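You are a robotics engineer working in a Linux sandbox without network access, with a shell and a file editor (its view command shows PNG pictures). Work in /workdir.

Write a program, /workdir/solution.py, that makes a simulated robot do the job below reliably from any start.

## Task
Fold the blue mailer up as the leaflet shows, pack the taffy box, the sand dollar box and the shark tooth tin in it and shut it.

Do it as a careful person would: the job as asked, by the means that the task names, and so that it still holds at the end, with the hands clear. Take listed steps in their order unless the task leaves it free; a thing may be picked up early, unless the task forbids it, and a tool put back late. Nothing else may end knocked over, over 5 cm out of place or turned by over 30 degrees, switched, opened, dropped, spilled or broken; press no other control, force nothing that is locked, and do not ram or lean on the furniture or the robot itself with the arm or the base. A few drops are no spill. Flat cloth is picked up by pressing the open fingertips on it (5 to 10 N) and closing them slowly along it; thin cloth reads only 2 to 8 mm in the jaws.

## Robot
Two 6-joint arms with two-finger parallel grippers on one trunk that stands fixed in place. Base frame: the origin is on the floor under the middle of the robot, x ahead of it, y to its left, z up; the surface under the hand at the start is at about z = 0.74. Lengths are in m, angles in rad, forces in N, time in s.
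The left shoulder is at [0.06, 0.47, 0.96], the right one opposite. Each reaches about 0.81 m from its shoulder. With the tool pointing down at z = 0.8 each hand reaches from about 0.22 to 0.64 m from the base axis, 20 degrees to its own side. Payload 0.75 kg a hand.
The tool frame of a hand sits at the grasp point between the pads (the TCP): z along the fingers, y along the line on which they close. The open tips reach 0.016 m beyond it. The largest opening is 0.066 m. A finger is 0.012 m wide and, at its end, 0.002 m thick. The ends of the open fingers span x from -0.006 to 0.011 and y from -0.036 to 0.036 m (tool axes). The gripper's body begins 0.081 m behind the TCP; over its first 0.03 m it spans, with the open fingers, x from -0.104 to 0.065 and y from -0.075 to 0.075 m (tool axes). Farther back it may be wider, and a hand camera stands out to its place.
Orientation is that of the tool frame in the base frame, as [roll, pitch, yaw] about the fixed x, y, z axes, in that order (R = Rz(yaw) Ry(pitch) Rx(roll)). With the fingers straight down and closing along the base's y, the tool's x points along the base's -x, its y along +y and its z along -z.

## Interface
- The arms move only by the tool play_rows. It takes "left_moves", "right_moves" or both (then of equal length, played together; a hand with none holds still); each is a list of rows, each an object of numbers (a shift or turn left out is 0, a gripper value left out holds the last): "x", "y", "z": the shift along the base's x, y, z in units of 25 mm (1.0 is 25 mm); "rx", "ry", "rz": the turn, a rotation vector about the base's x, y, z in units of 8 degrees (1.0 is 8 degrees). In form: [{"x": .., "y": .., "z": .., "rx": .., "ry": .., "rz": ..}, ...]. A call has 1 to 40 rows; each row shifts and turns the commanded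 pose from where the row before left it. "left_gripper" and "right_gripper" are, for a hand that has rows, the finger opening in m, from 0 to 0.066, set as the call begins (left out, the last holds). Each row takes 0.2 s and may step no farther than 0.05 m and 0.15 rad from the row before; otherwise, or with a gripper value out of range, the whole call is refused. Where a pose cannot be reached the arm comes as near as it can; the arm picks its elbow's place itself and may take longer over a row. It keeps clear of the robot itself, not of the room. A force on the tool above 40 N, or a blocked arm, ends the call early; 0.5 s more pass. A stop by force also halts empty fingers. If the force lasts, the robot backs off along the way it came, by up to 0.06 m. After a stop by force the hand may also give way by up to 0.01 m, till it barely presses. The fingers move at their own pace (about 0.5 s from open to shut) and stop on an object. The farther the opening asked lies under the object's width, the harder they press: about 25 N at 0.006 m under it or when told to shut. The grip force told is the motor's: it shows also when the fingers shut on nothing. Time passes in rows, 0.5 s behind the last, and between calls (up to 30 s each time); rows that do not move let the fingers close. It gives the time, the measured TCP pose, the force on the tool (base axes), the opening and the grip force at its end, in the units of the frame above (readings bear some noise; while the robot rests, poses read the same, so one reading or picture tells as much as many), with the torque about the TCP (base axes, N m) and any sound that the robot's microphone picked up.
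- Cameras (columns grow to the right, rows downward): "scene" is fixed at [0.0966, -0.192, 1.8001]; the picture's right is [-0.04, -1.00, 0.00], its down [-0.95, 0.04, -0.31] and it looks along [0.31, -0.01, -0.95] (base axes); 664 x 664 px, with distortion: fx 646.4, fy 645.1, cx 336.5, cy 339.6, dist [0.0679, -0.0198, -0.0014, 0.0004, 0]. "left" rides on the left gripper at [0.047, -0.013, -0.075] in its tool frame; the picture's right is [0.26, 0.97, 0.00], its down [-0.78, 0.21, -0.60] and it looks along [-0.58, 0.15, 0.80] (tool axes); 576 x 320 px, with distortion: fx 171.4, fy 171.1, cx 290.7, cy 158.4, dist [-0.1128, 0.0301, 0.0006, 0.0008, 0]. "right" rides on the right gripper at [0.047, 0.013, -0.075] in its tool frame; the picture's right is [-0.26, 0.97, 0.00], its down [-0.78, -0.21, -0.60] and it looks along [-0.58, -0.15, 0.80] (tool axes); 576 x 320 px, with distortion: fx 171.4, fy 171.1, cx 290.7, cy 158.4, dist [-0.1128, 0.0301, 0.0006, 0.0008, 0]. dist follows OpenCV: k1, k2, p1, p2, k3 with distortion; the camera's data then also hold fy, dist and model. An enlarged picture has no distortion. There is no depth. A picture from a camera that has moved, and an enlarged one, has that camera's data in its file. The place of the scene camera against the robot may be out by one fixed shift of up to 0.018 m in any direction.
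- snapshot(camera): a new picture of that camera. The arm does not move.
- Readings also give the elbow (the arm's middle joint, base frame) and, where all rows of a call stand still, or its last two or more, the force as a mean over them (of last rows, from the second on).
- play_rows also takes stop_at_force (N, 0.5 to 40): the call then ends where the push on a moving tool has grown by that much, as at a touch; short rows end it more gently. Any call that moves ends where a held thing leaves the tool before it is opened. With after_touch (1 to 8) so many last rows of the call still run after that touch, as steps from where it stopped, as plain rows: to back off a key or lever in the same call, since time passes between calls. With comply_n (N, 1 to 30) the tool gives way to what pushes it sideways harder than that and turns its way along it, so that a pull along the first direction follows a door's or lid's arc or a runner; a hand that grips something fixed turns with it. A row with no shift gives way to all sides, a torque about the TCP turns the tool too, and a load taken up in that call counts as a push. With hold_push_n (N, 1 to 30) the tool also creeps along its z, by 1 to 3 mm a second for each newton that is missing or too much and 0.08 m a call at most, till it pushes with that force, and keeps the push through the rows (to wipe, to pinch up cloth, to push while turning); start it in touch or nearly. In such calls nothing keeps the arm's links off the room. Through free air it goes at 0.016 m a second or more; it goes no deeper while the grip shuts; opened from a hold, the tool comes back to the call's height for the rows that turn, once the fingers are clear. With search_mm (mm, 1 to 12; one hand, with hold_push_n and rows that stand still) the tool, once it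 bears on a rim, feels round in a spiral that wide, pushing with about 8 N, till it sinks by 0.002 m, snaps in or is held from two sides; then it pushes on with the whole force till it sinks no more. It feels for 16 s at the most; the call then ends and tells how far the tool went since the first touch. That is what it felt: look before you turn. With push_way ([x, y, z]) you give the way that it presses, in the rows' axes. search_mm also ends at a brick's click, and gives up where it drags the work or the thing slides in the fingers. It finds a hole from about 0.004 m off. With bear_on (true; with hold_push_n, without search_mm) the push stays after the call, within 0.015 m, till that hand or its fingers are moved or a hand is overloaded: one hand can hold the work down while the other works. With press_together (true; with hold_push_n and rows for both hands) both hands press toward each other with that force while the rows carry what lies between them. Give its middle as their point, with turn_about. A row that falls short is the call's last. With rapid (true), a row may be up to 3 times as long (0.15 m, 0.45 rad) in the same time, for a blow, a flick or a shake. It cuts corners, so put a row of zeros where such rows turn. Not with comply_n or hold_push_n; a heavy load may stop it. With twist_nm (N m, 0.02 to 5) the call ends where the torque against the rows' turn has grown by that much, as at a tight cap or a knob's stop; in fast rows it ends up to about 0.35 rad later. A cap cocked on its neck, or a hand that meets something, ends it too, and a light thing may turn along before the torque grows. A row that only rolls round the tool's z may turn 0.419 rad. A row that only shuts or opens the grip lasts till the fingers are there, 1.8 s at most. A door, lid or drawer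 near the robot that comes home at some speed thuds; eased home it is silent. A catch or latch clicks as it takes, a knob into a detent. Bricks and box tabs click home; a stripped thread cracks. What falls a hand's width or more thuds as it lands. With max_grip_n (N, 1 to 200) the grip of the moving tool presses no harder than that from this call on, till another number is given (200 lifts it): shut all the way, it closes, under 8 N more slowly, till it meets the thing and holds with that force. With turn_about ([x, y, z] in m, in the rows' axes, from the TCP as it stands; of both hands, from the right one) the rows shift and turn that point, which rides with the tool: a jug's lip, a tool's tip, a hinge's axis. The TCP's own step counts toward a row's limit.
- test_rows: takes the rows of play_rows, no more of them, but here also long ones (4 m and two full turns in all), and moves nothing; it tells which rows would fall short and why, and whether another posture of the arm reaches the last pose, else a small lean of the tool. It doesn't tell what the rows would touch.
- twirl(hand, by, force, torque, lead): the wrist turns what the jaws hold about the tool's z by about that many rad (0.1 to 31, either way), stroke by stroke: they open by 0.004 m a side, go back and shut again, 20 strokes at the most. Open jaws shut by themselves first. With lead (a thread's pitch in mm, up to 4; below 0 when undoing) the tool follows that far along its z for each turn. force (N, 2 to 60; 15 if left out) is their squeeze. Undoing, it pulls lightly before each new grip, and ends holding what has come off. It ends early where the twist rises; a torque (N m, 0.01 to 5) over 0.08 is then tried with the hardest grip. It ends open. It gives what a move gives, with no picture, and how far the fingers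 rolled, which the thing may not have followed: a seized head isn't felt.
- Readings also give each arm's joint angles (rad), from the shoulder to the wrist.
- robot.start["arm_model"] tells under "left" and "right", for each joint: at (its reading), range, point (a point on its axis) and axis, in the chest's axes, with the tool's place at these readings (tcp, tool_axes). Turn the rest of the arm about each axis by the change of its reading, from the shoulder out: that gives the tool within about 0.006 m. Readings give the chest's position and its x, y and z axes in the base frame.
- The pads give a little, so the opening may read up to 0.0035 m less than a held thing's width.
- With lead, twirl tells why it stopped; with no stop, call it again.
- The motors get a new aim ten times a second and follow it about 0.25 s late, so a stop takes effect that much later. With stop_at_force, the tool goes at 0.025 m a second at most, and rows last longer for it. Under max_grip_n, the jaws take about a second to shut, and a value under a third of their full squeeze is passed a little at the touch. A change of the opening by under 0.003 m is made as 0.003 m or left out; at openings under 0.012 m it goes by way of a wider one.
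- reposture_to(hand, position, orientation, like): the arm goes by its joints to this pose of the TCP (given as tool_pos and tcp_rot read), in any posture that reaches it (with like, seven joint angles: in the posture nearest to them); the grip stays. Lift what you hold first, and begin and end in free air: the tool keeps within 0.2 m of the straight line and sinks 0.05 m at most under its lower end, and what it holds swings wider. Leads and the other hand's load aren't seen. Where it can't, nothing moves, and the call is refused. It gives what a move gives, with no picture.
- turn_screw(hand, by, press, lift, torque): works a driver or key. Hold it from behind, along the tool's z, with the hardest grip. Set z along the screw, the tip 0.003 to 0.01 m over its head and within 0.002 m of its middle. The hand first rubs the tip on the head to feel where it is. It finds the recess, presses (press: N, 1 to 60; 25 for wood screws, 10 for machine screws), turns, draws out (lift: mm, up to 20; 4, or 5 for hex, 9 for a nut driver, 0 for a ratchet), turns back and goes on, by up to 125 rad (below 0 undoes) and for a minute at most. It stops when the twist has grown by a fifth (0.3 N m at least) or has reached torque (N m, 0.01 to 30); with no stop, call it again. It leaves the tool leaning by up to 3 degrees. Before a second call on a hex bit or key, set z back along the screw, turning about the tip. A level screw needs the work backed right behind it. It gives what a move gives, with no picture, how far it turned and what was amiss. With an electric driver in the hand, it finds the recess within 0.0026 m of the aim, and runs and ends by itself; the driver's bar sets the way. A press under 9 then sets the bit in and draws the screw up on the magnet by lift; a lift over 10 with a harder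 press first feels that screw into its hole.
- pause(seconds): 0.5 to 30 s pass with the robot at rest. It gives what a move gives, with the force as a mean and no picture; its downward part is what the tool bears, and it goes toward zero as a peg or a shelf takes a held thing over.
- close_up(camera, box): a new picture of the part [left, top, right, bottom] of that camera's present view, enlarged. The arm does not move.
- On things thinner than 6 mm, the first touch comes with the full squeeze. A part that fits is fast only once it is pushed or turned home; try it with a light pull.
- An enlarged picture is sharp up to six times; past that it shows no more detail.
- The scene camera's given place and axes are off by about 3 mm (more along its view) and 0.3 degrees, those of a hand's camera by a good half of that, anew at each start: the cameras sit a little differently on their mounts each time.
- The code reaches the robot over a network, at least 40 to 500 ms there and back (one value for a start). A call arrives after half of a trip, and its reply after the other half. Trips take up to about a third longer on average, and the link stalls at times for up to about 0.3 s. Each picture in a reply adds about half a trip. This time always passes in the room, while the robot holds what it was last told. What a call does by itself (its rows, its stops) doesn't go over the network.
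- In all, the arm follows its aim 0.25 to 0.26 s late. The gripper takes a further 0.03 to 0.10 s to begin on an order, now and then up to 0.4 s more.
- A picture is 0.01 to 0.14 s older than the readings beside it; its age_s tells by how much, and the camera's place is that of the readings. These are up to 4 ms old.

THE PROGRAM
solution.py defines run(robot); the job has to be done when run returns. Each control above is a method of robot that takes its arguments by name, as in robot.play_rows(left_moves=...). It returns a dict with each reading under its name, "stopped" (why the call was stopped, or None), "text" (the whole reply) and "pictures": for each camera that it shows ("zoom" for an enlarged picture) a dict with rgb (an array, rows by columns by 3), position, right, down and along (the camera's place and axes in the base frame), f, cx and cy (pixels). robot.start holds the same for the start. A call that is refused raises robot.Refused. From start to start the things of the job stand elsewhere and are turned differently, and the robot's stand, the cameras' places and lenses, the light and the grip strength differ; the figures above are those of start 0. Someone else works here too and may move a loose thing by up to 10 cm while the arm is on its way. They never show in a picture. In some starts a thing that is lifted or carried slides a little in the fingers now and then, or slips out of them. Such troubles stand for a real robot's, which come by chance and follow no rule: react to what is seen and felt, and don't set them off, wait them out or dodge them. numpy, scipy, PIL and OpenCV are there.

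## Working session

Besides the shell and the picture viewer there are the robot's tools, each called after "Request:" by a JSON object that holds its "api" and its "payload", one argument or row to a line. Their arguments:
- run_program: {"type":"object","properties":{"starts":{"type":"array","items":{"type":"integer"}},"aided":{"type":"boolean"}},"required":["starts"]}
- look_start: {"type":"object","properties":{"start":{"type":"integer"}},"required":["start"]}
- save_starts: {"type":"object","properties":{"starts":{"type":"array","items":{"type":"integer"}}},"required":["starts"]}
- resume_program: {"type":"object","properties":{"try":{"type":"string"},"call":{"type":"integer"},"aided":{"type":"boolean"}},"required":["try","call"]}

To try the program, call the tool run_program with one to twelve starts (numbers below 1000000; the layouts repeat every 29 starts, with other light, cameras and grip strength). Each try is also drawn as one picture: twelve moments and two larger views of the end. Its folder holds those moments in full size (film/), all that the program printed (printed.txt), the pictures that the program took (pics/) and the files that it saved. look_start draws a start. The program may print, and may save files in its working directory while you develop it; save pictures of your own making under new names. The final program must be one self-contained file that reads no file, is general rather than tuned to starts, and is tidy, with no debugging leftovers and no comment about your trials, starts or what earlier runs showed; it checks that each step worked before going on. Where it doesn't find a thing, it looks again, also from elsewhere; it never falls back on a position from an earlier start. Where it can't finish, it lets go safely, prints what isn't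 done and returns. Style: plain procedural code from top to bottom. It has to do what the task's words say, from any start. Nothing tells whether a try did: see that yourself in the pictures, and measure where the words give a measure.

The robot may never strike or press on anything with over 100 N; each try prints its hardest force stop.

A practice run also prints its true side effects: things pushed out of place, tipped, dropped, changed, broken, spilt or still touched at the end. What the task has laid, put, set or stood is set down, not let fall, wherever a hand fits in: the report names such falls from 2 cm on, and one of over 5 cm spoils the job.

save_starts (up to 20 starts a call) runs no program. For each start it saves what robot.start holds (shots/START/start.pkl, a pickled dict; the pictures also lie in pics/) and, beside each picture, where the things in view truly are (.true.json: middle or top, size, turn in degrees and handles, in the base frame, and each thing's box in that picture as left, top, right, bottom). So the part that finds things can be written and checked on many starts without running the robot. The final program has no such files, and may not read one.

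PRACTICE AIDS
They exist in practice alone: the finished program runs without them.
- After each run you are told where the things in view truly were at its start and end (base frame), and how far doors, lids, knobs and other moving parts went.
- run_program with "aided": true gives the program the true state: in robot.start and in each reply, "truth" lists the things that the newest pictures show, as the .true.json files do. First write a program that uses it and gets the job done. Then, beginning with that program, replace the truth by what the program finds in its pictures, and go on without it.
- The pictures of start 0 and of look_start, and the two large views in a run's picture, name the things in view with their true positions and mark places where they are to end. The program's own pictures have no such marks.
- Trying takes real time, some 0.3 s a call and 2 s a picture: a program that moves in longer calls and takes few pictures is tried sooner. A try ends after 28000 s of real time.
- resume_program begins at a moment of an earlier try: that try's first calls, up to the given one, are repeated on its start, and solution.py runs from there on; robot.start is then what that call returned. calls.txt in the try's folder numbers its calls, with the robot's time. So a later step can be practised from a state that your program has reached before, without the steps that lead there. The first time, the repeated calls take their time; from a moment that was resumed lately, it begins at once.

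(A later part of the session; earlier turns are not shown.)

Request:
{"api": "run_program", "payload": {
  "starts": [28,21,27,24,12,15],
  "aided": true
}}

```text
start 28: the program ran to its end; ended at 1014 s after 615 calls; force stops 0; side effects: none; picture: runs/054_start28/film.png
truly, at the start (base frame, m): blue mailer middle [0.432, 0.073, 0.741], turned 180.0 degrees; taffy box middle [0.357, 0.352, 0.748], turned -10.0 degrees; blue mailer inside top [0.432, 0.069, 0.743], turned 180.0 degrees; sand dollar box middle [0.305, -0.394, 0.748], turned 72.0 degrees; shark tooth tin middle [0.403, -0.299, 0.748], turned 14.0 degrees; blue mailer front wall middle [0.432, 0.153, 0.741], turned to 0.0 degrees (shut 90.0, open 0.0); blue mailer right front ear middle [0.325, 0.152, 0.741], turned to -0.0 degrees (shut 90.0, open 0.0); blue mailer right outer wall middle [0.314, 0.073, 0.741], turned to -0.0 degrees (shut 90.0, open 0.0); blue mailer right wall top middle [0.282, 0.073, 0.741], turned to -0.0 degrees (shut 90.0, open 0.0); blue mailer right inner wall middle [0.251, 0.073, 0.741], turned to -0.0 degrees (shut 90.0, open 0.0); blue mailer left front ear middle [0.539, 0.152, 0.741], turned to -0.0 degrees (shut 90.0, open 0.0); blue mailer right back ear middle [0.324, -0.006, 0.741], turned to 0.0 degrees (shut 90.0, open 0.0); blue mailer back wall middle [0.432, -0.008, 0.741], turned to -0.0 degrees (shut 90.0, open 0.0); blue mailer left outer wall middle [0.549, 0.073, 0.741], turned to -0.0 degrees (shut 90.0, open 0.0); blue mailer right lid wing middle [0.334, -0.087, 0.741], turned to 0.0 degrees (shut 90.0, open 0.0); blue mailer left wall top middle [0.582, 0.073, 0.741], turned to -0.0 degrees (shut 90.0, open 0.0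)
truly, at the end (base frame, m): blue mailer middle [0.398, 0.001, 0.742], turned -97.0 degrees; blue mailer left wall top middle [0.408, 0.086, 0.799], turned to 94.7 degrees (shut 90.0, open 0.0); blue mailer right wall top middle [0.388, -0.083, 0.799], turned to 94.9 degrees (shut 90.0, open 0.0); blue mailer left outer wall middle [0.408, 0.089, 0.771], turned to 89.5 degrees (shut 90.0, open 0.0); blue mailer right outer wall middle [0.388, -0.087, 0.771], turned to 89.5 degrees (shut 90.0, open 0.0); blue mailer left inner wall middle [0.408, 0.082, 0.771], turned to 84.6 degrees (shut 90.0, open 0.0); blue mailer left lid wing middle [0.408, 0.075, 0.776], turned to 96.8 degrees (shut 90.0, open 0.0); blue mailer right inner wall middle [0.389, -0.08, 0.771], turned to 84.4 degrees (shut 90.0, open 0.0); blue mailer right lid wing middle [0.391, -0.072, 0.776], turned to 98.8 degrees (shut 90.0, open 0.0); blue mailer right front ear middle [0.359, -0.08, 0.769], turned to 89.4 degrees (shut 90.0, open 0.0); blue mailer lid middle [0.398, 0.001, 0.797], turned to 91.5 degrees (shut 90.0, open 0.0); blue mailer front wall middle [0.347, 0.007, 0.77], turned to 89.3 degrees (shut 90.0, open 0.0); blue mailer tuck flap middle [0.35, 0.007, 0.769], turned to 88.0 degrees (shut 90.0, open 0.0); blue mailer back wall middle [0.449, -0.005, 0.771], turned to 91.1 degrees (shut 90.0, open 0.0); leaflet middle [0.709, -0.43, 0.873], turned -90.0 degrees
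truly, parts that move: blue mailer front wall turns from 90 (shut) to 0 (open) degrees: 0 at the start, 0 to 148 on the way, 89.3 at the end; blue mailer right front ear turns from 90 (shut) to 0 (open) degrees: -0 at the start, -32.5 to 162.9 on the way, 89.4 at the end; blue mailer right outer wall turns from 90 (shut) to 0 (open) degrees: -0 at the start, -0 to 90.2 on the way, 89.5 at the end; blue mailer right wall top turns from 90 (shut) to 0 (open) degrees: -0 at the start, -0 to 98.6 on the way, 94.9 at the end; blue mailer right inner wall turns from 90 (shut) to 0 (open) degrees: -0 at the start, -0 to 110.4 on the way, 84.4 at the end; blue mailer left front ear turns from 90 (shut) to 0 (open) degrees: -0 at the start, -32.5 to 158.2 on the way, 89.4 at the end; blue mailer right back ear turns from 90 (shut) to 0 (open) degrees: 0 at the start, -41.5 to 148.7 on the way, 89.5 at the end; blue mailer back wall turns from 90 (shut) to 0 (open) degrees: -0 at the start, -0 to 150.2 on the way, 91.1 at the end
packing the taffy box: stopped in row 6 (left hand): the held thing left the tool; the commanded pose is now the measured one

start 21: the program crashed; ended at 177 s after 135 calls; force stops 0; side effects: none; picture: runs/054_start21/film.png
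truly, at the start (base frame, m): blue mailer middle [0.264, -0.03, 0.741], turned -103.0 degrees; taffy box middle [0.466, 0.211, 0.748], turned 27.0 degrees; blue mailer inside top [0.268, -0.031, 0.743], turned -103.0 degrees; sand dollar box middle [0.434, -0.297, 0.748], turned 170.0 degrees; shark tooth tin middle [0.342, -0.385, 0.748], turned 59.0 degrees; blue mailer left back ear middle [0.364, 0.057, 0.741], turned to 0.0 degrees (shut 90.0, open 0.0); blue mailer back wall middle [0.342, -0.048, 0.741], turned to -0.0 degrees (shut 90.0, open 0.0); blue mailer left lid wing middle [0.441, 0.03, 0.741], turned to 0.0 degrees (shut 90.0, open 0.0); blue mailer left outer wall middle [0.289, 0.084, 0.741], turned to -0.0 degrees (shut 90.0, open 0.0); blue mailer lid middle [0.419, -0.065, 0.741], turned to -0.0 degrees (shut 90.0, open 0.0); blue mailer left wall top middle [0.297, 0.116, 0.741], turned to -0.0 degrees (shut 90.0, open 0.0); blue mailer left inner wall middle [0.303, 0.146, 0.741], turned to -0.0 degrees (shut 90.0, open 0.0); blue mailer left front ear middle [0.21, 0.092, 0.741], turned to -0.0 degrees (shut 90.0, open 0.0); blue mailer front wall middle [0.185, -0.013, 0.741], turned to 0.0 degrees (shut 90.0, open 0.0); blue mailer right back ear middle [0.317, -0.153, 0.741], turned to 0.0 degrees (shut 90.0, open 0.0); blue mailer tuck flap middle [0.493, -0.082, 0.741], turned to -0.0 degrees (shut 90.0, open 0.0)
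truly, at the end (base frame, m): blue mailer middle [0.357, 0.027, 0.742], turned -65.0 degrees; blue mailer inside top [0.36, 0.029, 0.743], turned -65.0 degrees; sand dollar box middle [0.274, -0.447, 0.748], turned 180.0 degrees; blue mailer right outer wall middle [0.406, -0.08, 0.741], turned to -0.0 degrees (shut 90.0, open 0.0); blue mailer left outer wall middle [0.308, 0.134, 0.741], turned to -0.0 degrees (shut 90.0, open 0.0); blue mailer right back ear middle [0.473, -0.038, 0.742], turned to 0.1 degrees (shut 90.0, open 0.0); blue mailer right wall top middle [0.419, -0.109, 0.742], turned to 0.1 degrees (shut 90.0, open 0.0); blue mailer left wall top middle [0.295, 0.163, 0.742], turned to 0.1 degrees (shut 90.0, open 0.0); blue mailer left front ear middle [0.24, 0.092, 0.742], turned to 0.0 degrees (shut 90.0, open 0.0); blue mailer left inner wall middle [0.281, 0.192, 0.742], turned to -0.0 degrees (shut 90.0, open 0.0); blue mailer right inner wall middle [0.432, -0.138, 0.742], turned to -0.0 degrees (shut 90.0, open 0.0); blue mailer left back ear middle [0.384, 0.158, 0.742], turned to 0.0 degrees (shut 90.0, open 0.0); blue mailer right front ear middle [0.329, -0.104, 0.742], turned to 0.0 degrees (shut 90.0, open 0.0); blue mailer back wall middle [0.43, 0.061, 0.742], turned to 0.0 degrees (shut 90.0, open 0.0); blue mailer front wall middle [0.284, -0.006, 0.742], turned to 0.0 degrees (shut 90.0, open 0.0); blue mailer right lid wing middle [0.543, 0.004, 0.742], turned to 0.0 degrees (shut 90.0, open 0.0)
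truly, parts that move: blue mailer left back ear turns from 90 (shut) to 0 (open) degrees: 0 at the start, 0 to 0 on the way, 0 at the end; blue mailer back wall turns from 90 (shut) to 0 (open) degrees: -0 at the start, -0 to -0 on the way, 0 at the end; blue mailer left lid wing turns from 90 (shut) to 0 (open) degrees: 0 at the start, 0 to 0 on the way, 0 at the end; blue mailer left outer wall turns from 90 (shut) to 0 (open) degrees: -0 at the start, -0 to -0 on the way, -0 at the end; blue mailer lid turns from 90 (shut) to 0 (open) degrees: -0 at the start, -0 to -0 on the way, -0 at the end; blue mailer left wall top turns from 90 (shut) to 0 (open) degrees: -0 at the start, -0 to 0.1 on the way, 0.1 at the end; blue mailer left inner wall turns from 90 (shut) to 0 (open) degrees: -0 at the start, -0 to -0 on the way, -0 at the end; blue mailer left front ear turns from 90 (shut) to 0 (open) degrees: -0 at the start, -0 to -0 on the way, 0 at the end
Traceback (most recent call last):
  File "solution.py", line 1547, in run
    try: _run(robot)
         ~~~~^^^^^^^
  File "solution.py", line 1526, in run
    insist("laying the blank out", withdraw, look, lay_out)
    ~~~~~~^^^^^^^^^^^^^^^^^^^^^^^^^^^^^^^^^^^^^^^^^^^^^^^^^
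  File "solution.py", line 1500, in insist
    if [step() for step in steps][-1]:
        ~~~~^^
  File "solution.py", line 1072, in lay_out
    look()
    ~~~~^^
  File "solution.py", line 603, in look
    report(box, fits, changed, loose)  #dev
    ~~~~~~^^^^^^^^^^^^^^^^^^^^^^^^^^^
  File "solution.py", line 286, in report
    log('  LOOK %d'%S['k'],'FAIL'*bad,'err(%.1f %.1f y%.1f)'%tuple(d),'moved %.0f'%np.hypot(*moved),'mis',np.round(misfits,3),' '.join('%s=%.0f(%+.0f)'%(MINE[n],S['angles'][n],err.get(n,np.nan)) for n in names if n in changed or abs(err.get(n,0))>6))
                           ~~~~~~^~~~
TypeError: can't multiply sequence by non-int of type 'numpy.bool'

start 27: the program ran to its end; ended at 990 s after 619 calls; force stops 0; side effects: none; picture: runs/054_start27/film.png
truly, at the start (base frame, m): blue mailer middle [0.368, 0.108, 0.741], turned -78.0 degrees; taffy box middle [0.703, 0.234, 0.748], turned 163.0 degrees; blue mailer inside top [0.372, 0.109, 0.743], turned -78.0 degrees; sand dollar box middle [0.389, -0.179, 0.748], turned -144.0 degrees; shark tooth tin middle [0.299, -0.104, 0.748], turned 8.0 degrees; blue mailer right inner wall middle [0.407, -0.069, 0.741], turned to -0.0 degrees (shut 90.0, open 0.0); blue mailer right front ear middle [0.314, -0.013, 0.741], turned to -0.0 degrees (shut 90.0, open 0.0); blue mailer right wall top middle [0.4, -0.038, 0.741], turned to -0.0 degrees (shut 90.0, open 0.0); blue mailer right outer wall middle [0.393, -0.006, 0.741], turned to -0.0 degrees (shut 90.0, open 0.0); blue mailer left outer wall middle [0.343, 0.223, 0.741], turned to -0.0 degrees (shut 90.0, open 0.0); blue mailer left wall top middle [0.336, 0.255, 0.741], turned to -0.0 degrees (shut 90.0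, open 0.0); blue mailer left inner wall middle [0.329, 0.286, 0.741], turned to -0.0 degrees (shut 90.0, open 0.0); blue mailer left back ear middle [0.422, 0.23, 0.741], turned to 0.0 degrees (shut 90.0, open 0.0); blue mailer left front ear middle [0.268, 0.197, 0.741], turned to -0.0 degrees (shut 90.0, open 0.0); blue mailer right back ear middle [0.468, 0.02, 0.741], turned to 0.0 degrees (shut 90.0, open 0.0); blue mailer front wall middle [0.29, 0.091, 0.741], turned to 0.0 degrees (shut 90.0, open 0.0)
truly, at the end (base frame, m): blue mailer right wall top middle [0.379, -0.088, 0.799], turned to 94.9 degrees (shut 90.0, open 0.0); blue mailer left wall top middle [0.382, 0.083, 0.799], turned to 94.7 degrees (shut 90.0, open 0.0); blue mailer right outer wall middle [0.379, -0.091, 0.771], turned to 89.5 degrees (shut 90.0, open 0.0); blue mailer left outer wall middle [0.382, 0.086, 0.771], turned to 89.5 degrees (shut 90.0, open 0.0); blue mailer right inner wall middle [0.379, -0.084, 0.771], turned to 84.4 degrees (shut 90.0, open 0.0); blue mailer right lid wing middle [0.381, -0.076, 0.776], turned to 98.7 degrees (shut 90.0, open 0.0); blue mailer left lid wing middle [0.383, 0.073, 0.776], turned to 93.1 degrees (shut 90.0, open 0.0); blue mailer left inner wall middle [0.382, 0.079, 0.771], turned to 84.6 degrees (shut 90.0, open 0.0); blue mailer lid middle [0.381, -0.003, 0.797], turned to 91.5 degrees (shut 90.0, open 0.0); leaflet middle [0.694, -0.238, 0.873], turned -99.0 degrees; blue mailer back wall middle [0.432, -0.003, 0.771], turned to 91.1 degrees (shut 90.0, open 0.0); blue mailer tuck flap middle [0.332, -0.002, 0.769], turned to 88.1 degrees (shut 90.0, open 0.0); blue mailer front wall middle [0.329, -0.002, 0.77], turned to 89.3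 degrees (shut 90.0, open 0.0)
truly, parts that move: blue mailer right inner wall turns from 90 (shut) to 0 (open) degrees: -0 at the start, -0.1 to 109.4 on the way, 84.4 at the end; blue mailer right front ear turns from 90 (shut) to 0 (open) degrees: -0 at the start, -27.9 to 161.9 on the way, 89.4 at the end; blue mailer right wall top turns from 90 (shut) to 0 (open) degrees: -0 at the start, -0.1 to 98.3 on the way, 94.9 at the end; blue mailer right outer wall turns from 90 (shut) to 0 (open) degrees: -0 at the start, -0 to 90.4 on the way, 89.5 at the end; blue mailer left outer wall turns from 90 (shut) to 0 (open) degrees: -0 at the start, -0 to 89.9 on the way, 89.5 at the end; blue mailer left wall top turns from 90 (shut) to 0 (open) degrees: -0 at the start, -0 to 95 on the way, 94.7 at the end; blue mailer left inner wall turns from 90 (shut) to 0 (open) degrees: -0 at the start, -0 to 108.9 on the way, 84.6 at the end; blue mailer left back ear turns from 90 (shut) to 0 (open) degrees: 0 at the start, -40.9 to 148.9 on the way, 89.4 at the end
setting the sand dollar box aside: sand dollar box is not in the fingers

start 24: the program crashed; ended at 322 s after 225 calls; force stops 1, the hardest at 40 N; side effects: none; picture: runs/054_start24/film.png
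truly, at the start (base frame, m): blue mailer middle [0.395, 0.095, 0.741], turned -115.0 degrees; taffy box middle [0.581, 0.286, 0.748], turned 21.0 degrees; blue mailer inside top [0.399, 0.093, 0.743], turned -115.0 degrees; sand dollar box middle [0.63, -0.153, 0.748], turned 25.0 degrees; shark tooth tin middle [0.668, -0.305, 0.748], turned -69.0 degrees; blue mailer left front ear middle [0.369, 0.226, 0.741], turned to -0.0 degrees (shut 90.0, open 0.0); blue mailer left outer wall middle [0.445, 0.201, 0.741], turned to -0.0 degrees (shut 90.0, open 0.0); blue mailer front wall middle [0.323, 0.129, 0.741], turned to 0.0 degrees (shut 90.0, open 0.0); blue mailer left wall top middle [0.458, 0.231, 0.741], turned to -0.0 degrees (shut 90.0, open 0.0); blue mailer left inner wall middle [0.472, 0.259, 0.741], turned to -0.0 degrees (shut 90.0, open 0.0); blue mailer left back ear middle [0.512, 0.159, 0.741], turned to 0.0 degrees (shut 90.0, open 0.0); blue mailer back wall middle [0.469, 0.061, 0.741], turned to -0.0 degrees (shut 90.0, open 0.0); blue mailer right front ear middle [0.278, 0.031, 0.741], turned to -0.0 degrees (shut 90.0, open 0.0); blue mailer right outer wall middle [0.346, -0.012, 0.741], turned to -0.0 degrees (shut 90.0, open 0.0); blue mailer left lid wing middle [0.582, 0.117, 0.741], turned to 0.0 degrees (shut 90.0, open 0.0); blue mailer right back ear middle [0.422, -0.036, 0.741], turned to 0.0 degrees (shut 90.0, open 0.0)
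truly, at the end (base frame, m): blue mailer middle [0.391, -0.107, 0.741], turned -3.0 degrees; taffy box middle [0.362, 0.46, 0.748], turned -180.0 degrees; blue mailer inside top [0.392, -0.103, 0.743], turned -3.0 degrees; sand dollar box middle [0.369, -0.433, 0.748], turned 91.0 degrees; shark tooth tin middle [0.668, -0.305, 0.748], turned -69.0 degrees; blue mailer front wall middle [0.388, -0.167, 0.769], turned to 71.4 degrees (shut 90.0, open 0.0); blue mailer tuck flap middle [0.4, 0.031, 0.902], turned to 1.2 degrees (shut 90.0, open 0.0); blue mailer right front ear middle [0.494, -0.179, 0.766], turned to -14.2 degrees (shut 90.0, open 0.0); blue mailer left front ear middle [0.281, -0.166, 0.766], turned to -14.4 degrees (shut 90.0, open 0.0); blue mailer lid middle [0.397, -0.009, 0.838], turned to -13.3 degrees (shut 90.0, open 0.0); blue mailer right lid wing middle [0.495, -0.015, 0.839], turned to 0.0 degrees (shut 90.0, open 0.0); blue mailer back wall middle [0.395, -0.046, 0.769], turned to 70.7 degrees (shut 90.0, open 0.0); blue mailer left lid wing middle [0.299, -0.003, 0.839], turned to 0.0 degrees (shut 90.0, open 0.0); blue mailer right outer wall middle [0.509, -0.114, 0.742], turned to 0.3 degrees (shut 90.0, open 0.0); blue mailer left outer wall middle [0.274, -0.1, 0.742], turned to 0.4 degrees (shut 90.0, open 0.0); blue mailer right wall top middle [0.541, -0.116, 0.742], turned to 0.2 degrees (shut 90.0, open 0.0)
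truly, parts that move: blue mailer left front ear turns from 90 (shut) to 0 (open) degrees: -0 at the start, -39.1 to 0.1 on the way, -14.4 at the end; blue mailer left outer wall turns from 90 (shut) to 0 (open) degrees: -0 at the start, -0 to 0.5 on the way, 0.4 at the end; blue mailer front wall turns from 90 (shut) to 0 (open) degrees: 0 at the start, 0 to 149.5 on the way, 71.4 at the end; blue mailer left wall top turns from 90 (shut) to 0 (open) degrees: -0 at the start, -0 to 0.2 on the way, 0.2 at the end; blue mailer left inner wall turns from 90 (shut) to 0 (open) degrees: -0 at the start, -0 to -0 on the way, 0 at the end; blue mailer left back ear turns from 90 (shut) to 0 (open) degrees: 0 at the start, -17.9 to 0 on the way, -4.7 at the end; blue mailer back wall turns from 90 (shut) to 0 (open) degrees: -0 at the start, -0 to 142.3 on the way, 70.7 at the end; blue mailer right front ear turns from 90 (shut) to 0 (open) degrees: -0 at the start, -39.1 to -0 on the way, -14.2 at the end
folding the back wall: stopped in row 5 (right hand): the force on the tool passed its limit at 40 N (the readings are from after the stop); the commanded pose is now the measured one
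Traceback (most recent call last):
  File "solution.py", line 1547, in run
    try: _run(robot)
         ~~~~^^^^^^^
  File "solution.py", line 1528, in run
    insist("folding the back wall", fold_back)
    ~~~~~~^^^^^^^^^^^^^^^^^^^^^^^^^^^^^^^^^^^^
  File "solution.py", line 1498, in insist
    look({name: S["angles"][name] for name in loose_hinges()})
    ~~~~^^^^^^^^^^^^^^^^^^^^^^^^^^^^^^^^^^^^^^^^^^^^^^^^^^^^^^
  File "solution.py", line 603, in look
    report(box, fits, changed, loose)  #dev
    ~~~~~~^^^^^^^^^^^^^^^^^^^^^^^^^^^
  File "solution.py", line 286, in report
    log('  LOOK %d'%S['k'],'FAIL'*bad,'err(%.1f %.1f y%.1f)'%tuple(d),'moved %.0f'%np.hypot(*moved),'mis',np.round(misfits,3),' '.join('%s=%.0f(%+.0f)'%(MINE[n],S['angles'][n],err.get(n,np.nan)) for n in names if n in changed or abs(err.get(n,0))>6))
                           ~~~~~~^~~~
TypeError: can't multiply sequence by non-int of type 'numpy.bool'

start 12: the program crashed; ended at 212 s after 136 calls; force stops 0; side effects: none; picture: runs/054_start12/film.png
truly, at the start (base frame, m): blue mailer middle [0.296, 0.047, 0.741], turned -63.0 degrees; taffy box middle [0.592, 0.244, 0.748], turned 80.0 degrees; blue mailer inside top [0.3, 0.049, 0.743], turned -63.0 degrees; sand dollar box middle [0.388, -0.417, 0.748], turned 104.0 degrees; shark tooth tin middle [0.583, -0.136, 0.748], turned -14.0 degrees; blue mailer left back ear middle [0.317, 0.179, 0.741], turned to 0.0 degrees (shut 90.0, open 0.0); blue mailer back wall middle [0.368, 0.084, 0.741], turned to -0.0 degrees (shut 90.0, open 0.0); blue mailer left outer wall middle [0.242, 0.151, 0.741], turned to -0.0 degrees (shut 90.0, open 0.0); blue mailer left lid wing middle [0.393, 0.207, 0.741], turned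 to 0.0 degrees (shut 90.0, open 0.0); blue mailer lid middle [0.438, 0.12, 0.741], turned to -0.0 degrees (shut 90.0, open 0.0); blue mailer left wall top middle [0.227, 0.18, 0.741], turned to -0.0 degrees (shut 90.0, open 0.0); blue mailer left inner wall middle [0.213, 0.208, 0.741], turned to -0.0 degrees (shut 90.0, open 0.0); blue mailer left front ear middle [0.177, 0.106, 0.741], turned to -0.0 degrees (shut 90.0, open 0.0); blue mailer front wall middle [0.225, 0.01, 0.741], turned to 0.0 degrees (shut 90.0, open 0.0); blue mailer right back ear middle [0.416, -0.012, 0.741], turned to 0.0 degrees (shut 90.0, open 0.0); blue mailer tuck flap middle [0.505, 0.155, 0.741], turned to -0.0 degrees (shut 90.0, open 0.0)
truly, at the end (base frame, m): blue mailer middle [0.347, 0.032, 0.742], turned -27.0 degrees; taffy box middle [0.365, 0.455, 0.748], turned -180.0 degrees; blue mailer inside top [0.349, 0.035, 0.743], turned -27.0 degrees; sand dollar box middle [0.364, -0.434, 0.748], turned 90.0 degrees; shark tooth tin middle [0.465, -0.435, 0.748], turned 31.0 degrees; blue mailer left back ear middle [0.288, 0.151, 0.742], turned to 0.0 degrees (shut 90.0, open 0.0); blue mailer right front ear middle [0.406, -0.088, 0.742], turned to 0.4 degrees (shut 90.0, open 0.0); blue mailer left outer wall middle [0.243, 0.086, 0.741], turned to -0.0 degrees (shut 90.0, open 0.0); blue mailer right outer wall middle [0.451, -0.023, 0.742], turned to -0.0 degrees (shut 90.0, open 0.0); blue mailer right wall top middle [0.48, -0.038, 0.742], turned to 1.0 degrees (shut 90.0, open 0.0); blue mailer left wall top middle [0.214, 0.101, 0.742], turned to 0.1 degrees (shut 90.0, open 0.0); blue mailer right inner wall middle [0.508, -0.052, 0.742], turned to 0.0 degrees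 (shut 90.0, open 0.0); blue mailer left inner wall middle [0.186, 0.115, 0.742], turned to 0.0 degrees (shut 90.0, open 0.0); blue mailer left lid wing middle [0.334, 0.218, 0.742], turned to 0.0 degrees (shut 90.0, open 0.0); blue mailer back wall middle [0.384, 0.103, 0.742], turned to 0.0 degrees (shut 90.0, open 0.0); blue mailer left front ear middle [0.215, 0.011, 0.742], turned to 0.1 degrees (shut 90.0, open 0.0)
truly, parts that move: blue mailer left back ear turns from 90 (shut) to 0 (open) degrees: 0 at the start, 0 to 0 on the way, 0 at the end; blue mailer back wall turns from 90 (shut) to 0 (open) degrees: -0 at the start, -0 to -0 on the way, 0 at the end; blue mailer left outer wall turns from 90 (shut) to 0 (open) degrees: -0 at the start, -0 to -0 on the way, -0 at the end; blue mailer left lid wing turns from 90 (shut) to 0 (open) degrees: 0 at the start, 0 to 0 on the way, 0 at the end; blue mailer lid turns from 90 (shut) to 0 (open) degrees: -0 at the start, -0 to -0 on the way, -0 at the end; blue mailer left wall top turns from 90 (shut) to 0 (open) degrees: -0 at the start, -0 to 0.1 on the way, 0.1 at the end; blue mailer left inner wall turns from 90 (shut) to 0 (open) degrees: -0 at the start, -0 to -0 on the way, 0 at the end; blue mailer left front ear turns from 90 (shut) to 0 (open) degrees: -0 at the start, -0 to 0.1 on the way, 0.1 at the end
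Traceback (most recent call last):
  File "solution.py", line 1547, in run
    try: _run(robot)
         ~~~~^^^^^^^
  File "solution.py", line 1526, in run
    insist("laying the blank out", withdraw, look, lay_out)
    ~~~~~~^^^^^^^^^^^^^^^^^^^^^^^^^^^^^^^^^^^^^^^^^^^^^^^^^
  File "solution.py", line 1500, in insist
    if [step() for step in steps][-1]:
        ~~~~^^
  File "solution.py", line 1072, in lay_out
    look()
    ~~~~^^
  File "solution.py", line 603, in look
    report(box, fits, changed, loose)  #dev
    ~~~~~~^^^^^^^^^^^^^^^^^^^^^^^^^^^
  File "solution.py", line 286, in report
    log('  LOOK %d'%S['k'],'FAIL'*bad,'err(%.1f %.1f y%.1f)'%tuple(d),'moved %.0f'%np.hypot(*moved),'mis',np.round(misfits,3),' '.join('%s=%.0f(%+.0f)'%(MINE[n],S['angles'][n],err.get(n,np.nan)) for n in names if n in changed or abs(err.get(n,0))>6))
                           ~~~~~~^~~~
TypeError: can't multiply sequence by non-int of type 'numpy.bool'

start 15: the program crashed; ended at 614 s after 382 calls; force stops 1, the hardest at 40 N; side effects: none; picture: runs/054_start15/film.png
truly, at the start (base frame, m): blue mailer middle [0.354, 0.026, 0.741], turned -38.0 degrees; taffy box middle [0.326, 0.311, 0.748], turned -83.0 degrees; blue mailer inside top [0.356, 0.029, 0.743], turned -38.0 degrees; sand dollar box middle [0.502, -0.181, 0.748], turned -9.0 degrees; shark tooth tin middle [0.64, -0.259, 0.748], turned 79.0 degrees; blue mailer left lid wing middle [0.374, 0.213, 0.741], turned to 0.0 degrees (shut 90.0, open 0.0); blue mailer left back ear middle [0.317, 0.155, 0.741], turned to 0.0 degrees (shut 90.0, open 0.0); blue mailer lid middle [0.451, 0.152, 0.741], turned to -0.0 degrees (shut 90.0, open 0.0); blue mailer back wall middle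 [0.403, 0.09, 0.741], turned to -0.0 degrees (shut 90.0, open 0.0); blue mailer tuck flap middle [0.497, 0.212, 0.741], turned to -0.0 degrees (shut 90.0, open 0.0); blue mailer left outer wall middle [0.261, 0.098, 0.741], turned to -0.0 degrees (shut 90.0, open 0.0); blue mailer left wall top middle [0.235, 0.118, 0.741], turned to -0.0 degrees (shut 90.0, open 0.0); blue mailer left inner wall middle [0.21, 0.137, 0.741], turned to -0.0 degrees (shut 90.0, open 0.0); blue mailer right lid wing middle [0.529, 0.093, 0.741], turned to 0.0 degrees (shut 90.0, open 0.0); blue mailer right back ear middle [0.487, 0.023, 0.741], turned to 0.0 degrees (shut 90.0, open 0.0); blue mailer left front ear middle [0.22, 0.03, 0.741], turned to -0.0 degrees (shut 90.0, open 0.0)
truly, at the end (base frame, m): blue mailer middle [0.332, 0.011, 0.79], turned -84.0 degrees; taffy box middle [0.374, 0.458, 0.748], turned 0.0 degrees; sand dollar box middle [0.527, -0.299, 0.748], turned -1.0 degrees; shark tooth tin middle [0.64, -0.259, 0.748], turned 79.0 degrees; blue mailer right wall top middle [0.392, -0.107, 0.804], turned to 57.0 degrees (shut 90.0, open 0.0); blue mailer left wall top middle [0.378, 0.101, 0.807], turned to 85.6 degrees (shut 90.0, open 0.0); blue mailer right front ear middle [0.36, -0.072, 0.827], turned to 88.6 degrees (shut 90.0, open 0.0); blue mailer left outer wall middle [0.35, 0.102, 0.799], turned to 89.5 degrees (shut 90.0, open 0.0); blue mailer left inner wall middle [0.352, 0.095, 0.799], turned to 93.7 degrees (shut 90.0, open 0.0); blue mailer right inner wall middle [0.404, -0.079, 0.809], turned to 44.6 degrees (shut 90.0, open 0.0); blue mailer right outer wall middle [0.366, -0.093, 0.797], turned to 51.9 degrees (shut 90.0, open 0.0);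 blue mailer left lid wing middle [0.441, 0.121, 0.752], turned to 1.1 degrees (shut 90.0, open 0.0); blue mailer right back ear middle [0.376, -0.072, 0.77], turned to 85.6 degrees (shut 90.0, open 0.0); blue mailer front wall middle [0.345, 0.012, 0.849], turned to 88.7 degrees (shut 90.0, open 0.0); blue mailer right lid wing middle [0.463, -0.074, 0.752], turned to 1.0 degrees (shut 90.0, open 0.0); blue mailer lid middle [0.452, 0.024, 0.751], turned to -21.9 degrees (shut 90.0, open 0.0)
truly, parts that move: blue mailer left lid wing turns from 90 (shut) to 0 (open) degrees: 0 at the start, -0.2 to 8 on the way, 1.1 at the end; blue mailer left back ear turns from 90 (shut) to 0 (open) degrees: 0 at the start, -39.2 to 152.8 on the way, 89.4 at the end; blue mailer lid turns from 90 (shut) to 0 (open) degrees: -0 at the start, -50.1 to 23.7 on the way, -21.9 at the end; blue mailer back wall turns from 90 (shut) to 0 (open) degrees: -0 at the start, -0.1 to 149.6 on the way, 88.8 at the end; blue mailer tuck flap turns from 90 (shut) to 0 (open) degrees: -0 at the start, -0 to 7.1 on the way, 1.1 at the end; blue mailer left outer wall turns from 90 (shut) to 0 (open) degrees: -0 at the start, -0 to 90 on the way, 89.5 at the end; blue mailer left wall top turns from 90 (shut) to 0 (open) degrees: -0 at the start, -0 to 97.9 on the way, 85.6 at the end; blue mailer left inner wall turns from 90 (shut) to 0 (open) degrees: -0 at the start, -0 to 109.5 on the way, 93.7 at the end
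folding the right side: stopped in row 2 (right hand): the force on the tool passed its limit at 40 N (the readings are from after the stop); the commanded pose is now the measured one
Traceback (most recent call last):
  File "solution.py", line 1547, in run
    try: _run(robot)
         ~~~~^^^^^^^
  File "solution.py", line 1532, in run
    insist("folding the " + hand + " side", face_robot, lambda: fold_side(hand))
    ~~~~~~^^^^^^^^^^^^^^^^^^^^^^^^^^^^^^^^^^^^^^^^^^^^^^^^^^^^^^^^^^^^^^^^^^^^^^
  File "solution.py", line 1498, in insist
    look({name: S["angles"][name] for name in loose_hinges()})
    ~~~~^^^^^^^^^^^^^^^^^^^^^^^^^^^^^^^^^^^^^^^^^^^^^^^^^^^^^^
  File "solution.py", line 603, in look
    report(box, fits, changed, loose)  #dev
    ~~~~~~^^^^^^^^^^^^^^^^^^^^^^^^^^^
  File "solution.py", line 286, in report
    log('  LOOK %d'%S['k'],'FAIL'*bad,'err(%.1f %.1f y%.1f)'%tuple(d),'moved %.0f'%np.hypot(*moved),'mis',np.round(misfits,3),' '.join('%s=%.0f(%+.0f)'%(MINE[n],S['angles'][n],err.get(n,np.nan)) for n in names if n in changed or abs(err.get(n,0))>6))
                           ~~~~~~^~~~
TypeError: can't multiply sequence by non-int of type 'numpy.bool'
```

```bash
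cd /workdir && sed -i "s/'FAIL'\*bad/'FAIL'*int(bad)/" dev.py && for s in 21 12; do echo "=== $s"; cat runs/054_start$s/log.txt | cut -c1-200; done
```

```text
=== 21
STEP finding the things
cal box(0 0 y0) 0.25 0.012 [52, 62, 70, 74, 75]
  taffy box err [0. 2.] y1
  sand dollar box err [ 0. -1.] y0
  shark tooth tin err [-2. -3.] y0
CKPT finding the things 72 t=89
STEP setting the shark tooth tin aside
  shark tooth tin seen [-3. -2.  0.] err [ 1. -0.] y0
   gripped r tip [330 152   6] d [ 1 -1  0] F [0 1 3] w52 box(0 0 y0)  
  shark tooth tin seen [1. 1. 0.] err [-0. -0.] y0
CKPT setting the shark tooth tin aside 88 t=111
STEP setting the sand dollar box aside
  sand dollar box seen [0. 1. 0.] err [ 0. -1.] y0
   gripped r tip [223 223   6] d [ 1 -1  0] F [ 2 -1  4] w51 box(-0 0 y-0)  
  sand dollar box seen [2. 1. 0.] err [-1. -1.] y0
CKPT setting the sand dollar box aside 104 t=136
STEP setting the taffy box aside
  taffy box seen [1. 2. 0.] err [-0.  0.] y-1
   gripped l tip [-279  143    4] d [ 1 -2 -2] F [ 0 -1  5] w44 box(-0 -0 y-0)  
  taffy box seen [-1. -0.  0.] err [0. 1.] y-1
CKPT setting the taffy box aside 120 t=162
STEP laying the blank out
  LOOK 8  err(-0.1 0.1 y0.1) moved 0 mis [0.001] 
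  to turn 103 [121.  -9.   0.]
  SHORT call 128 right row 1 (row 1: the arm would meet the robot's body; short by 0.006 m and 0.0 rad)
   slid l tip [-109    2    8] d [7 7 4] F [-4 -1 -2] w0 box(4 -1 y-13)  
   slid r tip [114   4   5] d [-1  3  0] F [  0 -16  13] w0 box(4 -1 y-13)  
=== 12
STEP finding the things
cal box(0 0 y-0) 0.25 0.016 [62, 73, 82, 85, 89]
  taffy box err [ 3. -3.] y0
  sand dollar box err [-3. -2.] y0
  shark tooth tin err [-2. -5.] y0
CKPT finding the things 72 t=101
STEP setting the sand dollar box aside
  sand dollar box seen [1. 0. 0.] err [-4. -2.] y0
   gripped r tip [ 455 -129    8] d [2 3 2] F [-1 -1  5] w51 box(-0 -0 y-1)  
  sand dollar box seen [-2.  1.  0.] err [-5. -2.] y0
CKPT setting the sand dollar box aside 88 t=125
STEP setting the shark tooth tin aside
  shark tooth tin seen [-3. -3.  0.] err [ 1. -3.] y0
   gripped r tip [293 170   6] d [-1  1  0] F [ 1 -5  2] w52 box(0 0 y-0)  
  shark tooth tin seen [ 1. -2.  0.] err [-3. -0.] y0
CKPT setting the shark tooth tin aside 106 t=170
STEP setting the taffy box aside
  taffy box seen [ 1. -1.  0.] err [ 2. -2.] y0
   gripped l tip [-38 354   1] d [ 0  1 -5] F [2 1 3] w44 box(0 -0 y-0)  
  taffy box seen [-1.  0.  0.] err [3. 0.] y0
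CKPT setting the taffy box aside 122 t=196
STEP laying the blank out
  LOOK 8  err(0.1 -0.2 y-0.5) moved 0 mis [0.003] 
  to turn 62 [ 90. -88.   0.]
   slid l tip [-100   77    5] d [4 1 1] F [-6 10 15] w0 box(-10 1 y-15)  
   slid r tip [103 -82   4] d [ 1 -4 -2] F [-11 -11  11] w0 box(-10 1 y-15)  
```

```bash
cd /workdir && echo "=== 24"; sed -n '/laying/,$p' runs/054_start24/log.txt | cut -c1-200; echo "=== 15"; sed -n '/folding the left ears/,$p' runs/054_start15/log.txt | cut -c1-200
```

```text
=== 24
STEP laying the blank out
  LOOK 6  err(-0.4 -0.2 y0.4) moved 0 mis [0.001] 
  to turn 115 [  -7. -131.    0.]
   slid l tip [-120    0    6] d [-1  3  1] F [3 7 5] w0 box(-10 23 y-15)  
   slid r tip [116   3   5] d [-2  1  0] F [  1 -13  14] w0 box(-10 23 y-15)  
  LOOK 7  err(-0.4 0.2 y0.4) moved 25 mis [0.119 1.   ] 
  to turn 81 [ 14. -88.   0.]
   slid l tip [-103   80    6] d [0 3 1] F [8 4 4] w0 box(5 13 y-8)  
   slid r tip [101 -75   5] d [-2  2  0] F [ -7 -13  15] w0 box(5 13 y-8)  
  LOOK 8  err(0.3 0.2 y0.4) moved 13 mis [0.008] 
  to turn 39 [ 20. -78.   0.]
   slid l tip [-53 150   5] d [9 5 1] F [ 0 13 15] w0 box(-2 14 y-15)  
   slid r tip [ -4 -78   5] d [-2  4  0] F [-12  -2  16] w0 box(-2 14 y-15)  
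  LOOK 9  err(0.7 -0.1 y0.2) moved 11 mis [0.007] 
  to turn 8 [  5. -10.   0.]
   slid l tip [  5 103   6] d [6 5 1] F [11 -2  4] w0 box(1 8 y-7)  
   slid r tip [-12 -72   5] d [-10   9   0] F [-17  -4  19] w0 box(1 8 y-7)  
  LOOK 10  err(0.8 0.0 y0.5) moved 5 mis [0.007] 
  to turn 2 [-5. -1.  0.]
CKPT laying the blank out 151 t=210
STEP folding the front wall
  to turn 2 [-5. -1.  0.]
  LOOK 11  err(1.0 -0.0 y0.4) moved 0 mis [0.009] 
   hold l tip [-21  32   4] d [1 0 1] F [-2  2 23] w0 box(2 -2 y0)  
  LOOK 12  err(0.8 -0.3 y0.3) moved 2 mis [0.019] 
   edge r tip [ -21 -110    0] d [1 0 0] F [ -9 -18   8] w66 box(1 0 y0)  
   pried r tip [ -21 -103   26] d [ 1 -3 -7] F [  0 -12  -6] w66 box(1 0 y1)  F=27
   let go r tip [ -22 -124   23] d [ 0 -1 -2] F [ 9  9 -6] w66 box(1 1 y0)  F=10
   under r tip [ -21 -100    2] d [ 1  1 -1] F [-5 -5  5] w36 box(1 1 y0)  
   over r tip [-21 -15  29] d [ 1 -5 -3] F [ -9 -15  21] w35 box(1 1 y0)  F=145 lFE=-19 rFE=-19
   held r tip [-21 -13  26] d [ 1 -3 -5] F [-3 -6 11] w35 box(1 1 y0)  F=150 lFE=-39 rFE=-39
   back r tip [-24 -95  72] d [-2  0 -3] F [ 8  7 -8] w36 box(1 1 y0)  F=88 lFE=-18 rFE=-18
  LOOK 13  err(0.8 -0.6 y0.3) moved 1 mis [0.002] F=88(-1) lFE=-18(+0) rFE=-17(+2)
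CKPT folding the front wall 182 t=262
STEP folding the back wall
  to turn 1 [-5. -0.  0.]
  LOOK 14  err(0.8 -0.5 y0.4) moved 0 mis [0.004] 
   hold r tip [ -1 -15   3] d [-1  0  0] F [-4 -5 23] w0 box(1 0 y0)  
   leant r tip [ -1 -17   3] d [-1 -2  0] F [-1 -3 27] w0 box(1 -1 y-1)  F=52 lFE=-11 rFE=-7
  LOOK 15  err(0.9 -0.1 y0.5) moved 1 mis [0.001] rFE=-18(-11)
   edge l tip [  1 261   1] d [1 1 1] F [-10  13   8] w66 box(1 -0 y0)  
   pried l tip [  1 235  93] d [ 1  0 -1] F [-2  9 -3] w66 box(1 -0 y0)  B=8 Lid=24 Tuck=7
   let go l tip [ -1 273  24] d [-1 -2 -1] F [ 2 -1  4] w66 box(1 -0 y0)  B=-0 Lid=6 Tuck=0
   under l tip [ -2 246   3] d [-2 -3  0] F [-6  3  4] w36 box(1 -0 y0)  
   up l tip [ -2  94 174] d [-2  3 -3] F [-10  10  -3] w36 box(1 -0 y0)  B=60 Lid=25
   off l tip [  1 220 165] d [ 1 -1  1] F [10 -5 -4] w36 box(1 -0 y0)  B=26 Lid=10
  LOOK 16  err(0.8 -0.2 y0.4) moved 0 mis [0.009] B=26(+0) Lid=10(+0) rFE=-18(-11)
   up l tip [ 0 47 58] d [ 0 -4  5] F [-6  8  7] w0 box(1 -0 y0)  B=97
  STOP call 214 stopped in row 5 (right hand): the force on the tool passed its limit at 40 N (the readings are from after the
UPSET folding the back wall stopped in row 5 (right hand): the force on the tool passed its limit at 40 N (the readings are from after the stop); the commanded pose is now the measured one
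STEP folding the back wall
=== 15
STEP folding the left ears
  LOOK 21  err(0.4 0.2 y-0.1) moved 0 mis [0.047] 
   hold r tip [-35  -5   4] d [ 0 -2  1] F [ 0 -2 20] w0 box(0 0 y-0)  
  LOOK 22  err(0.3 0.2 y-0.1) moved 0 mis [0.07 0.  ] 
   ear l tip [-55 -35  16] d [ 1 -4  1] F [-7 -4  5] w0 box(0 -0 y-0)  F=77 lFE=160
   back l tip [-106  -24   18] d [-1  0  1] F [ 6  7 -8] w0 box(0 -0 y-0)  lFE=90
   ear l tip [-57  33  16] d [0 2 1] F [-7 -5  6] w0 box(1 0 y0)  B=76 lBE=151
   back l tip [-107   25   16] d [-2  1  0] F [ 0 -2 -5] w0 box(1 0 y0)  lBE=85
   front l tip [-72 -58  32] d [0 0 2] F [-7 -8  6] w0 box(1 0 y0)  F=93
   back l tip [-108   68  110] d [-4  4  0] F [ 4 13 -5] w0 box(0 0 y0)  B=93 F=88 Lid=-12 lW=8
   done l tip [-181   21   92] d [-1  1  2] F [ 2 10 -7] w0 box(1 0 y0)  B=86 Lid=-21 lW=2
  LOOK 23  err(0.6 0.3 y0.0) moved 1 mis [0.054 0.   ] lFE=92(+1) lBE=87(+2) F=88(+0) B=87(+1) Lid=-23(-1)
CKPT folding the left ears 293 t=475
STEP folding the left side
  LOOK 24  err(0.5 0.8 y0.1) moved 0 mis [0.069 0.   ] 
   hold r tip [13 -6  4] d [ 1 -1  1] F [-5  4 19] w0 box(0 1 y0)  
  LOOK 25  err(0.0 0.3 y0.2) moved 0 mis [0.051 0.   ] 
   edge l tip [-209  -22    1] d [0 0 1] F [-12  -6   3] w66 box(0 0 y0)  
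   pried l tip [-189  -22   46] d [3 0 3] F [-7 -1 -2] w66 box(0 0 y0)  lI=34 lT=16
   let go l tip [-223  -23   27] d [ 0 -1  2] F [1 2 4] w66 box(1 0 y-0)  lI=14 lT=2
   under l tip [-196  -21    5] d [1 1 2] F [-3 -4  4] w35 box(1 0 y-0)  
   up l tip [-75 -25 103] d [ 0 -3  2] F [-8 -6  2] w36 box(0 0 y0)  lBE=88 lI=28 lO=82 lT=12
   off l tip [-171   -1   64] d [-1 -1  2] F [-3 -6  5] w48 box(0 0 y0)  lBE=85 lI=16 lO=38 lT=4
  LOOK 26  err(0.3 0.9 y0.1) moved 1 mis [0.049] lO=38(+0) lI=21(+4) F=94(+6) lFE=83(-7)
   o85 l tip [-96  -2  84] d [ 1 -2  3] F [-7 -7  4] w47 box(0 1 y0)  lBE=88 lO=81
   roll102 l tip [-69  -4  54] d [-3 -4 -4] F [-5 -5  8] w48 box(0 1 y0)  lI=32 lO=90 lT=95
   roll130 l tip [-47   0  29] d [-4  0 -1] F [-5 -3  5] w48 box(-1 1 y0)  lI=36 lT=98
   pinch l tip [-79  -1  29] d [ 6 -1 11] F [ 8  3 12] w8 box(6 -0 y0) t1 lI=110 lT=71
   hard l tip [-79  -1  29] d [ 6 -1 11] F [ 8  3 12] w8 box(6 -0 y0) t1 
  TEXT 328 heard: click
   eased l tip [-88  -8   6] d [ -3  -8 -10] F [ 5  3 10] w9 box(-4 -3 y0)  B=89 lI=94 lT=86
   off l tip [-88  -1 104] d [-3 -1  4] F [ 0  0 -6] w40 box(-3 4 y0)  
  LOOK 27  err(1.0 0.6 y0.1) moved 5 mis [0.031] lO=91(+1)
CKPT folding the left side 338 t=546
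STEP folding the right side
  LOOK 28  err(0.7 0.8 y-0.0) moved 0 mis [0.069 0.   ] 
   hold l tip [-14  -7   4] d [-2 -2  1] F [ 8  5 19] w0 box(-0 1 y-0)  
  LOOK 29  err(0.2 0.8 y-0.2) moved 0 mis [0.044] rFE=83(-6)
   edge r tip [208 -24   0] d [ 0 -2  0] F [11 -4  2] w66 box(-0 1 y-0)  
   pried r tip [184 -27  44] d [-8 -5  0] F [ 2 -1 -6] w66 box(-1 1 y-0)  rI=24 rO=9 rT=17
   let go r tip [224 -23  26] d [ 1 -1  1] F [-1  2  5] w66 box(-1 1 y-0)  rI=9 rO=0 rT=5
   under r tip [195 -24   4] d [-2 -2  0] F [ 2 -6  4] w36 box(-1 1 y-0)  
   up r tip [ 74 -25 102] d [-2 -3  1] F [ 7 -6  3] w36 box(-1 1 y-0)  rI=16 rO=87 rT=12
   off r tip [171  -1  63] d [ 1 -1  1] F [ 4 -6  4] w48 box(-1 1 y-0)  rI=10 rO=41 rT=6
  LOOK 30  err(0.9 0.9 y-0.4) moved 2 mis [0.096 0.   ] rO=42(+1) rI=14(+5) rFE=77(-12) rBE=77(-8)
   o85 r tip [96 -2 82] d [-1 -2  1] F [ 5 -8  4] w48 box(1 1 y-0)  rBE=89 rO=83
   roll102 r tip [69 -5 52] d [ 3 -5 -6] F [ 4 -4  7] w48 box(1 1 y-0)  rI=27 rO=90 rT=100
   roll130 r tip [48 -2 27] d [ 4 -2 -3] F [ 7 -5  5] w48 box(3 1 y-0)  rI=35
  STOP call 371 stopped in row 2 (right hand): the force on the tool passed its limit at 40 N (the readings are from after the
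UPSET folding the right side stopped in row 2 (right hand): the force on the tool passed its limit at 40 N (the readings are from after the stop); the commanded pose is now the measured one
STEP folding the right side
```

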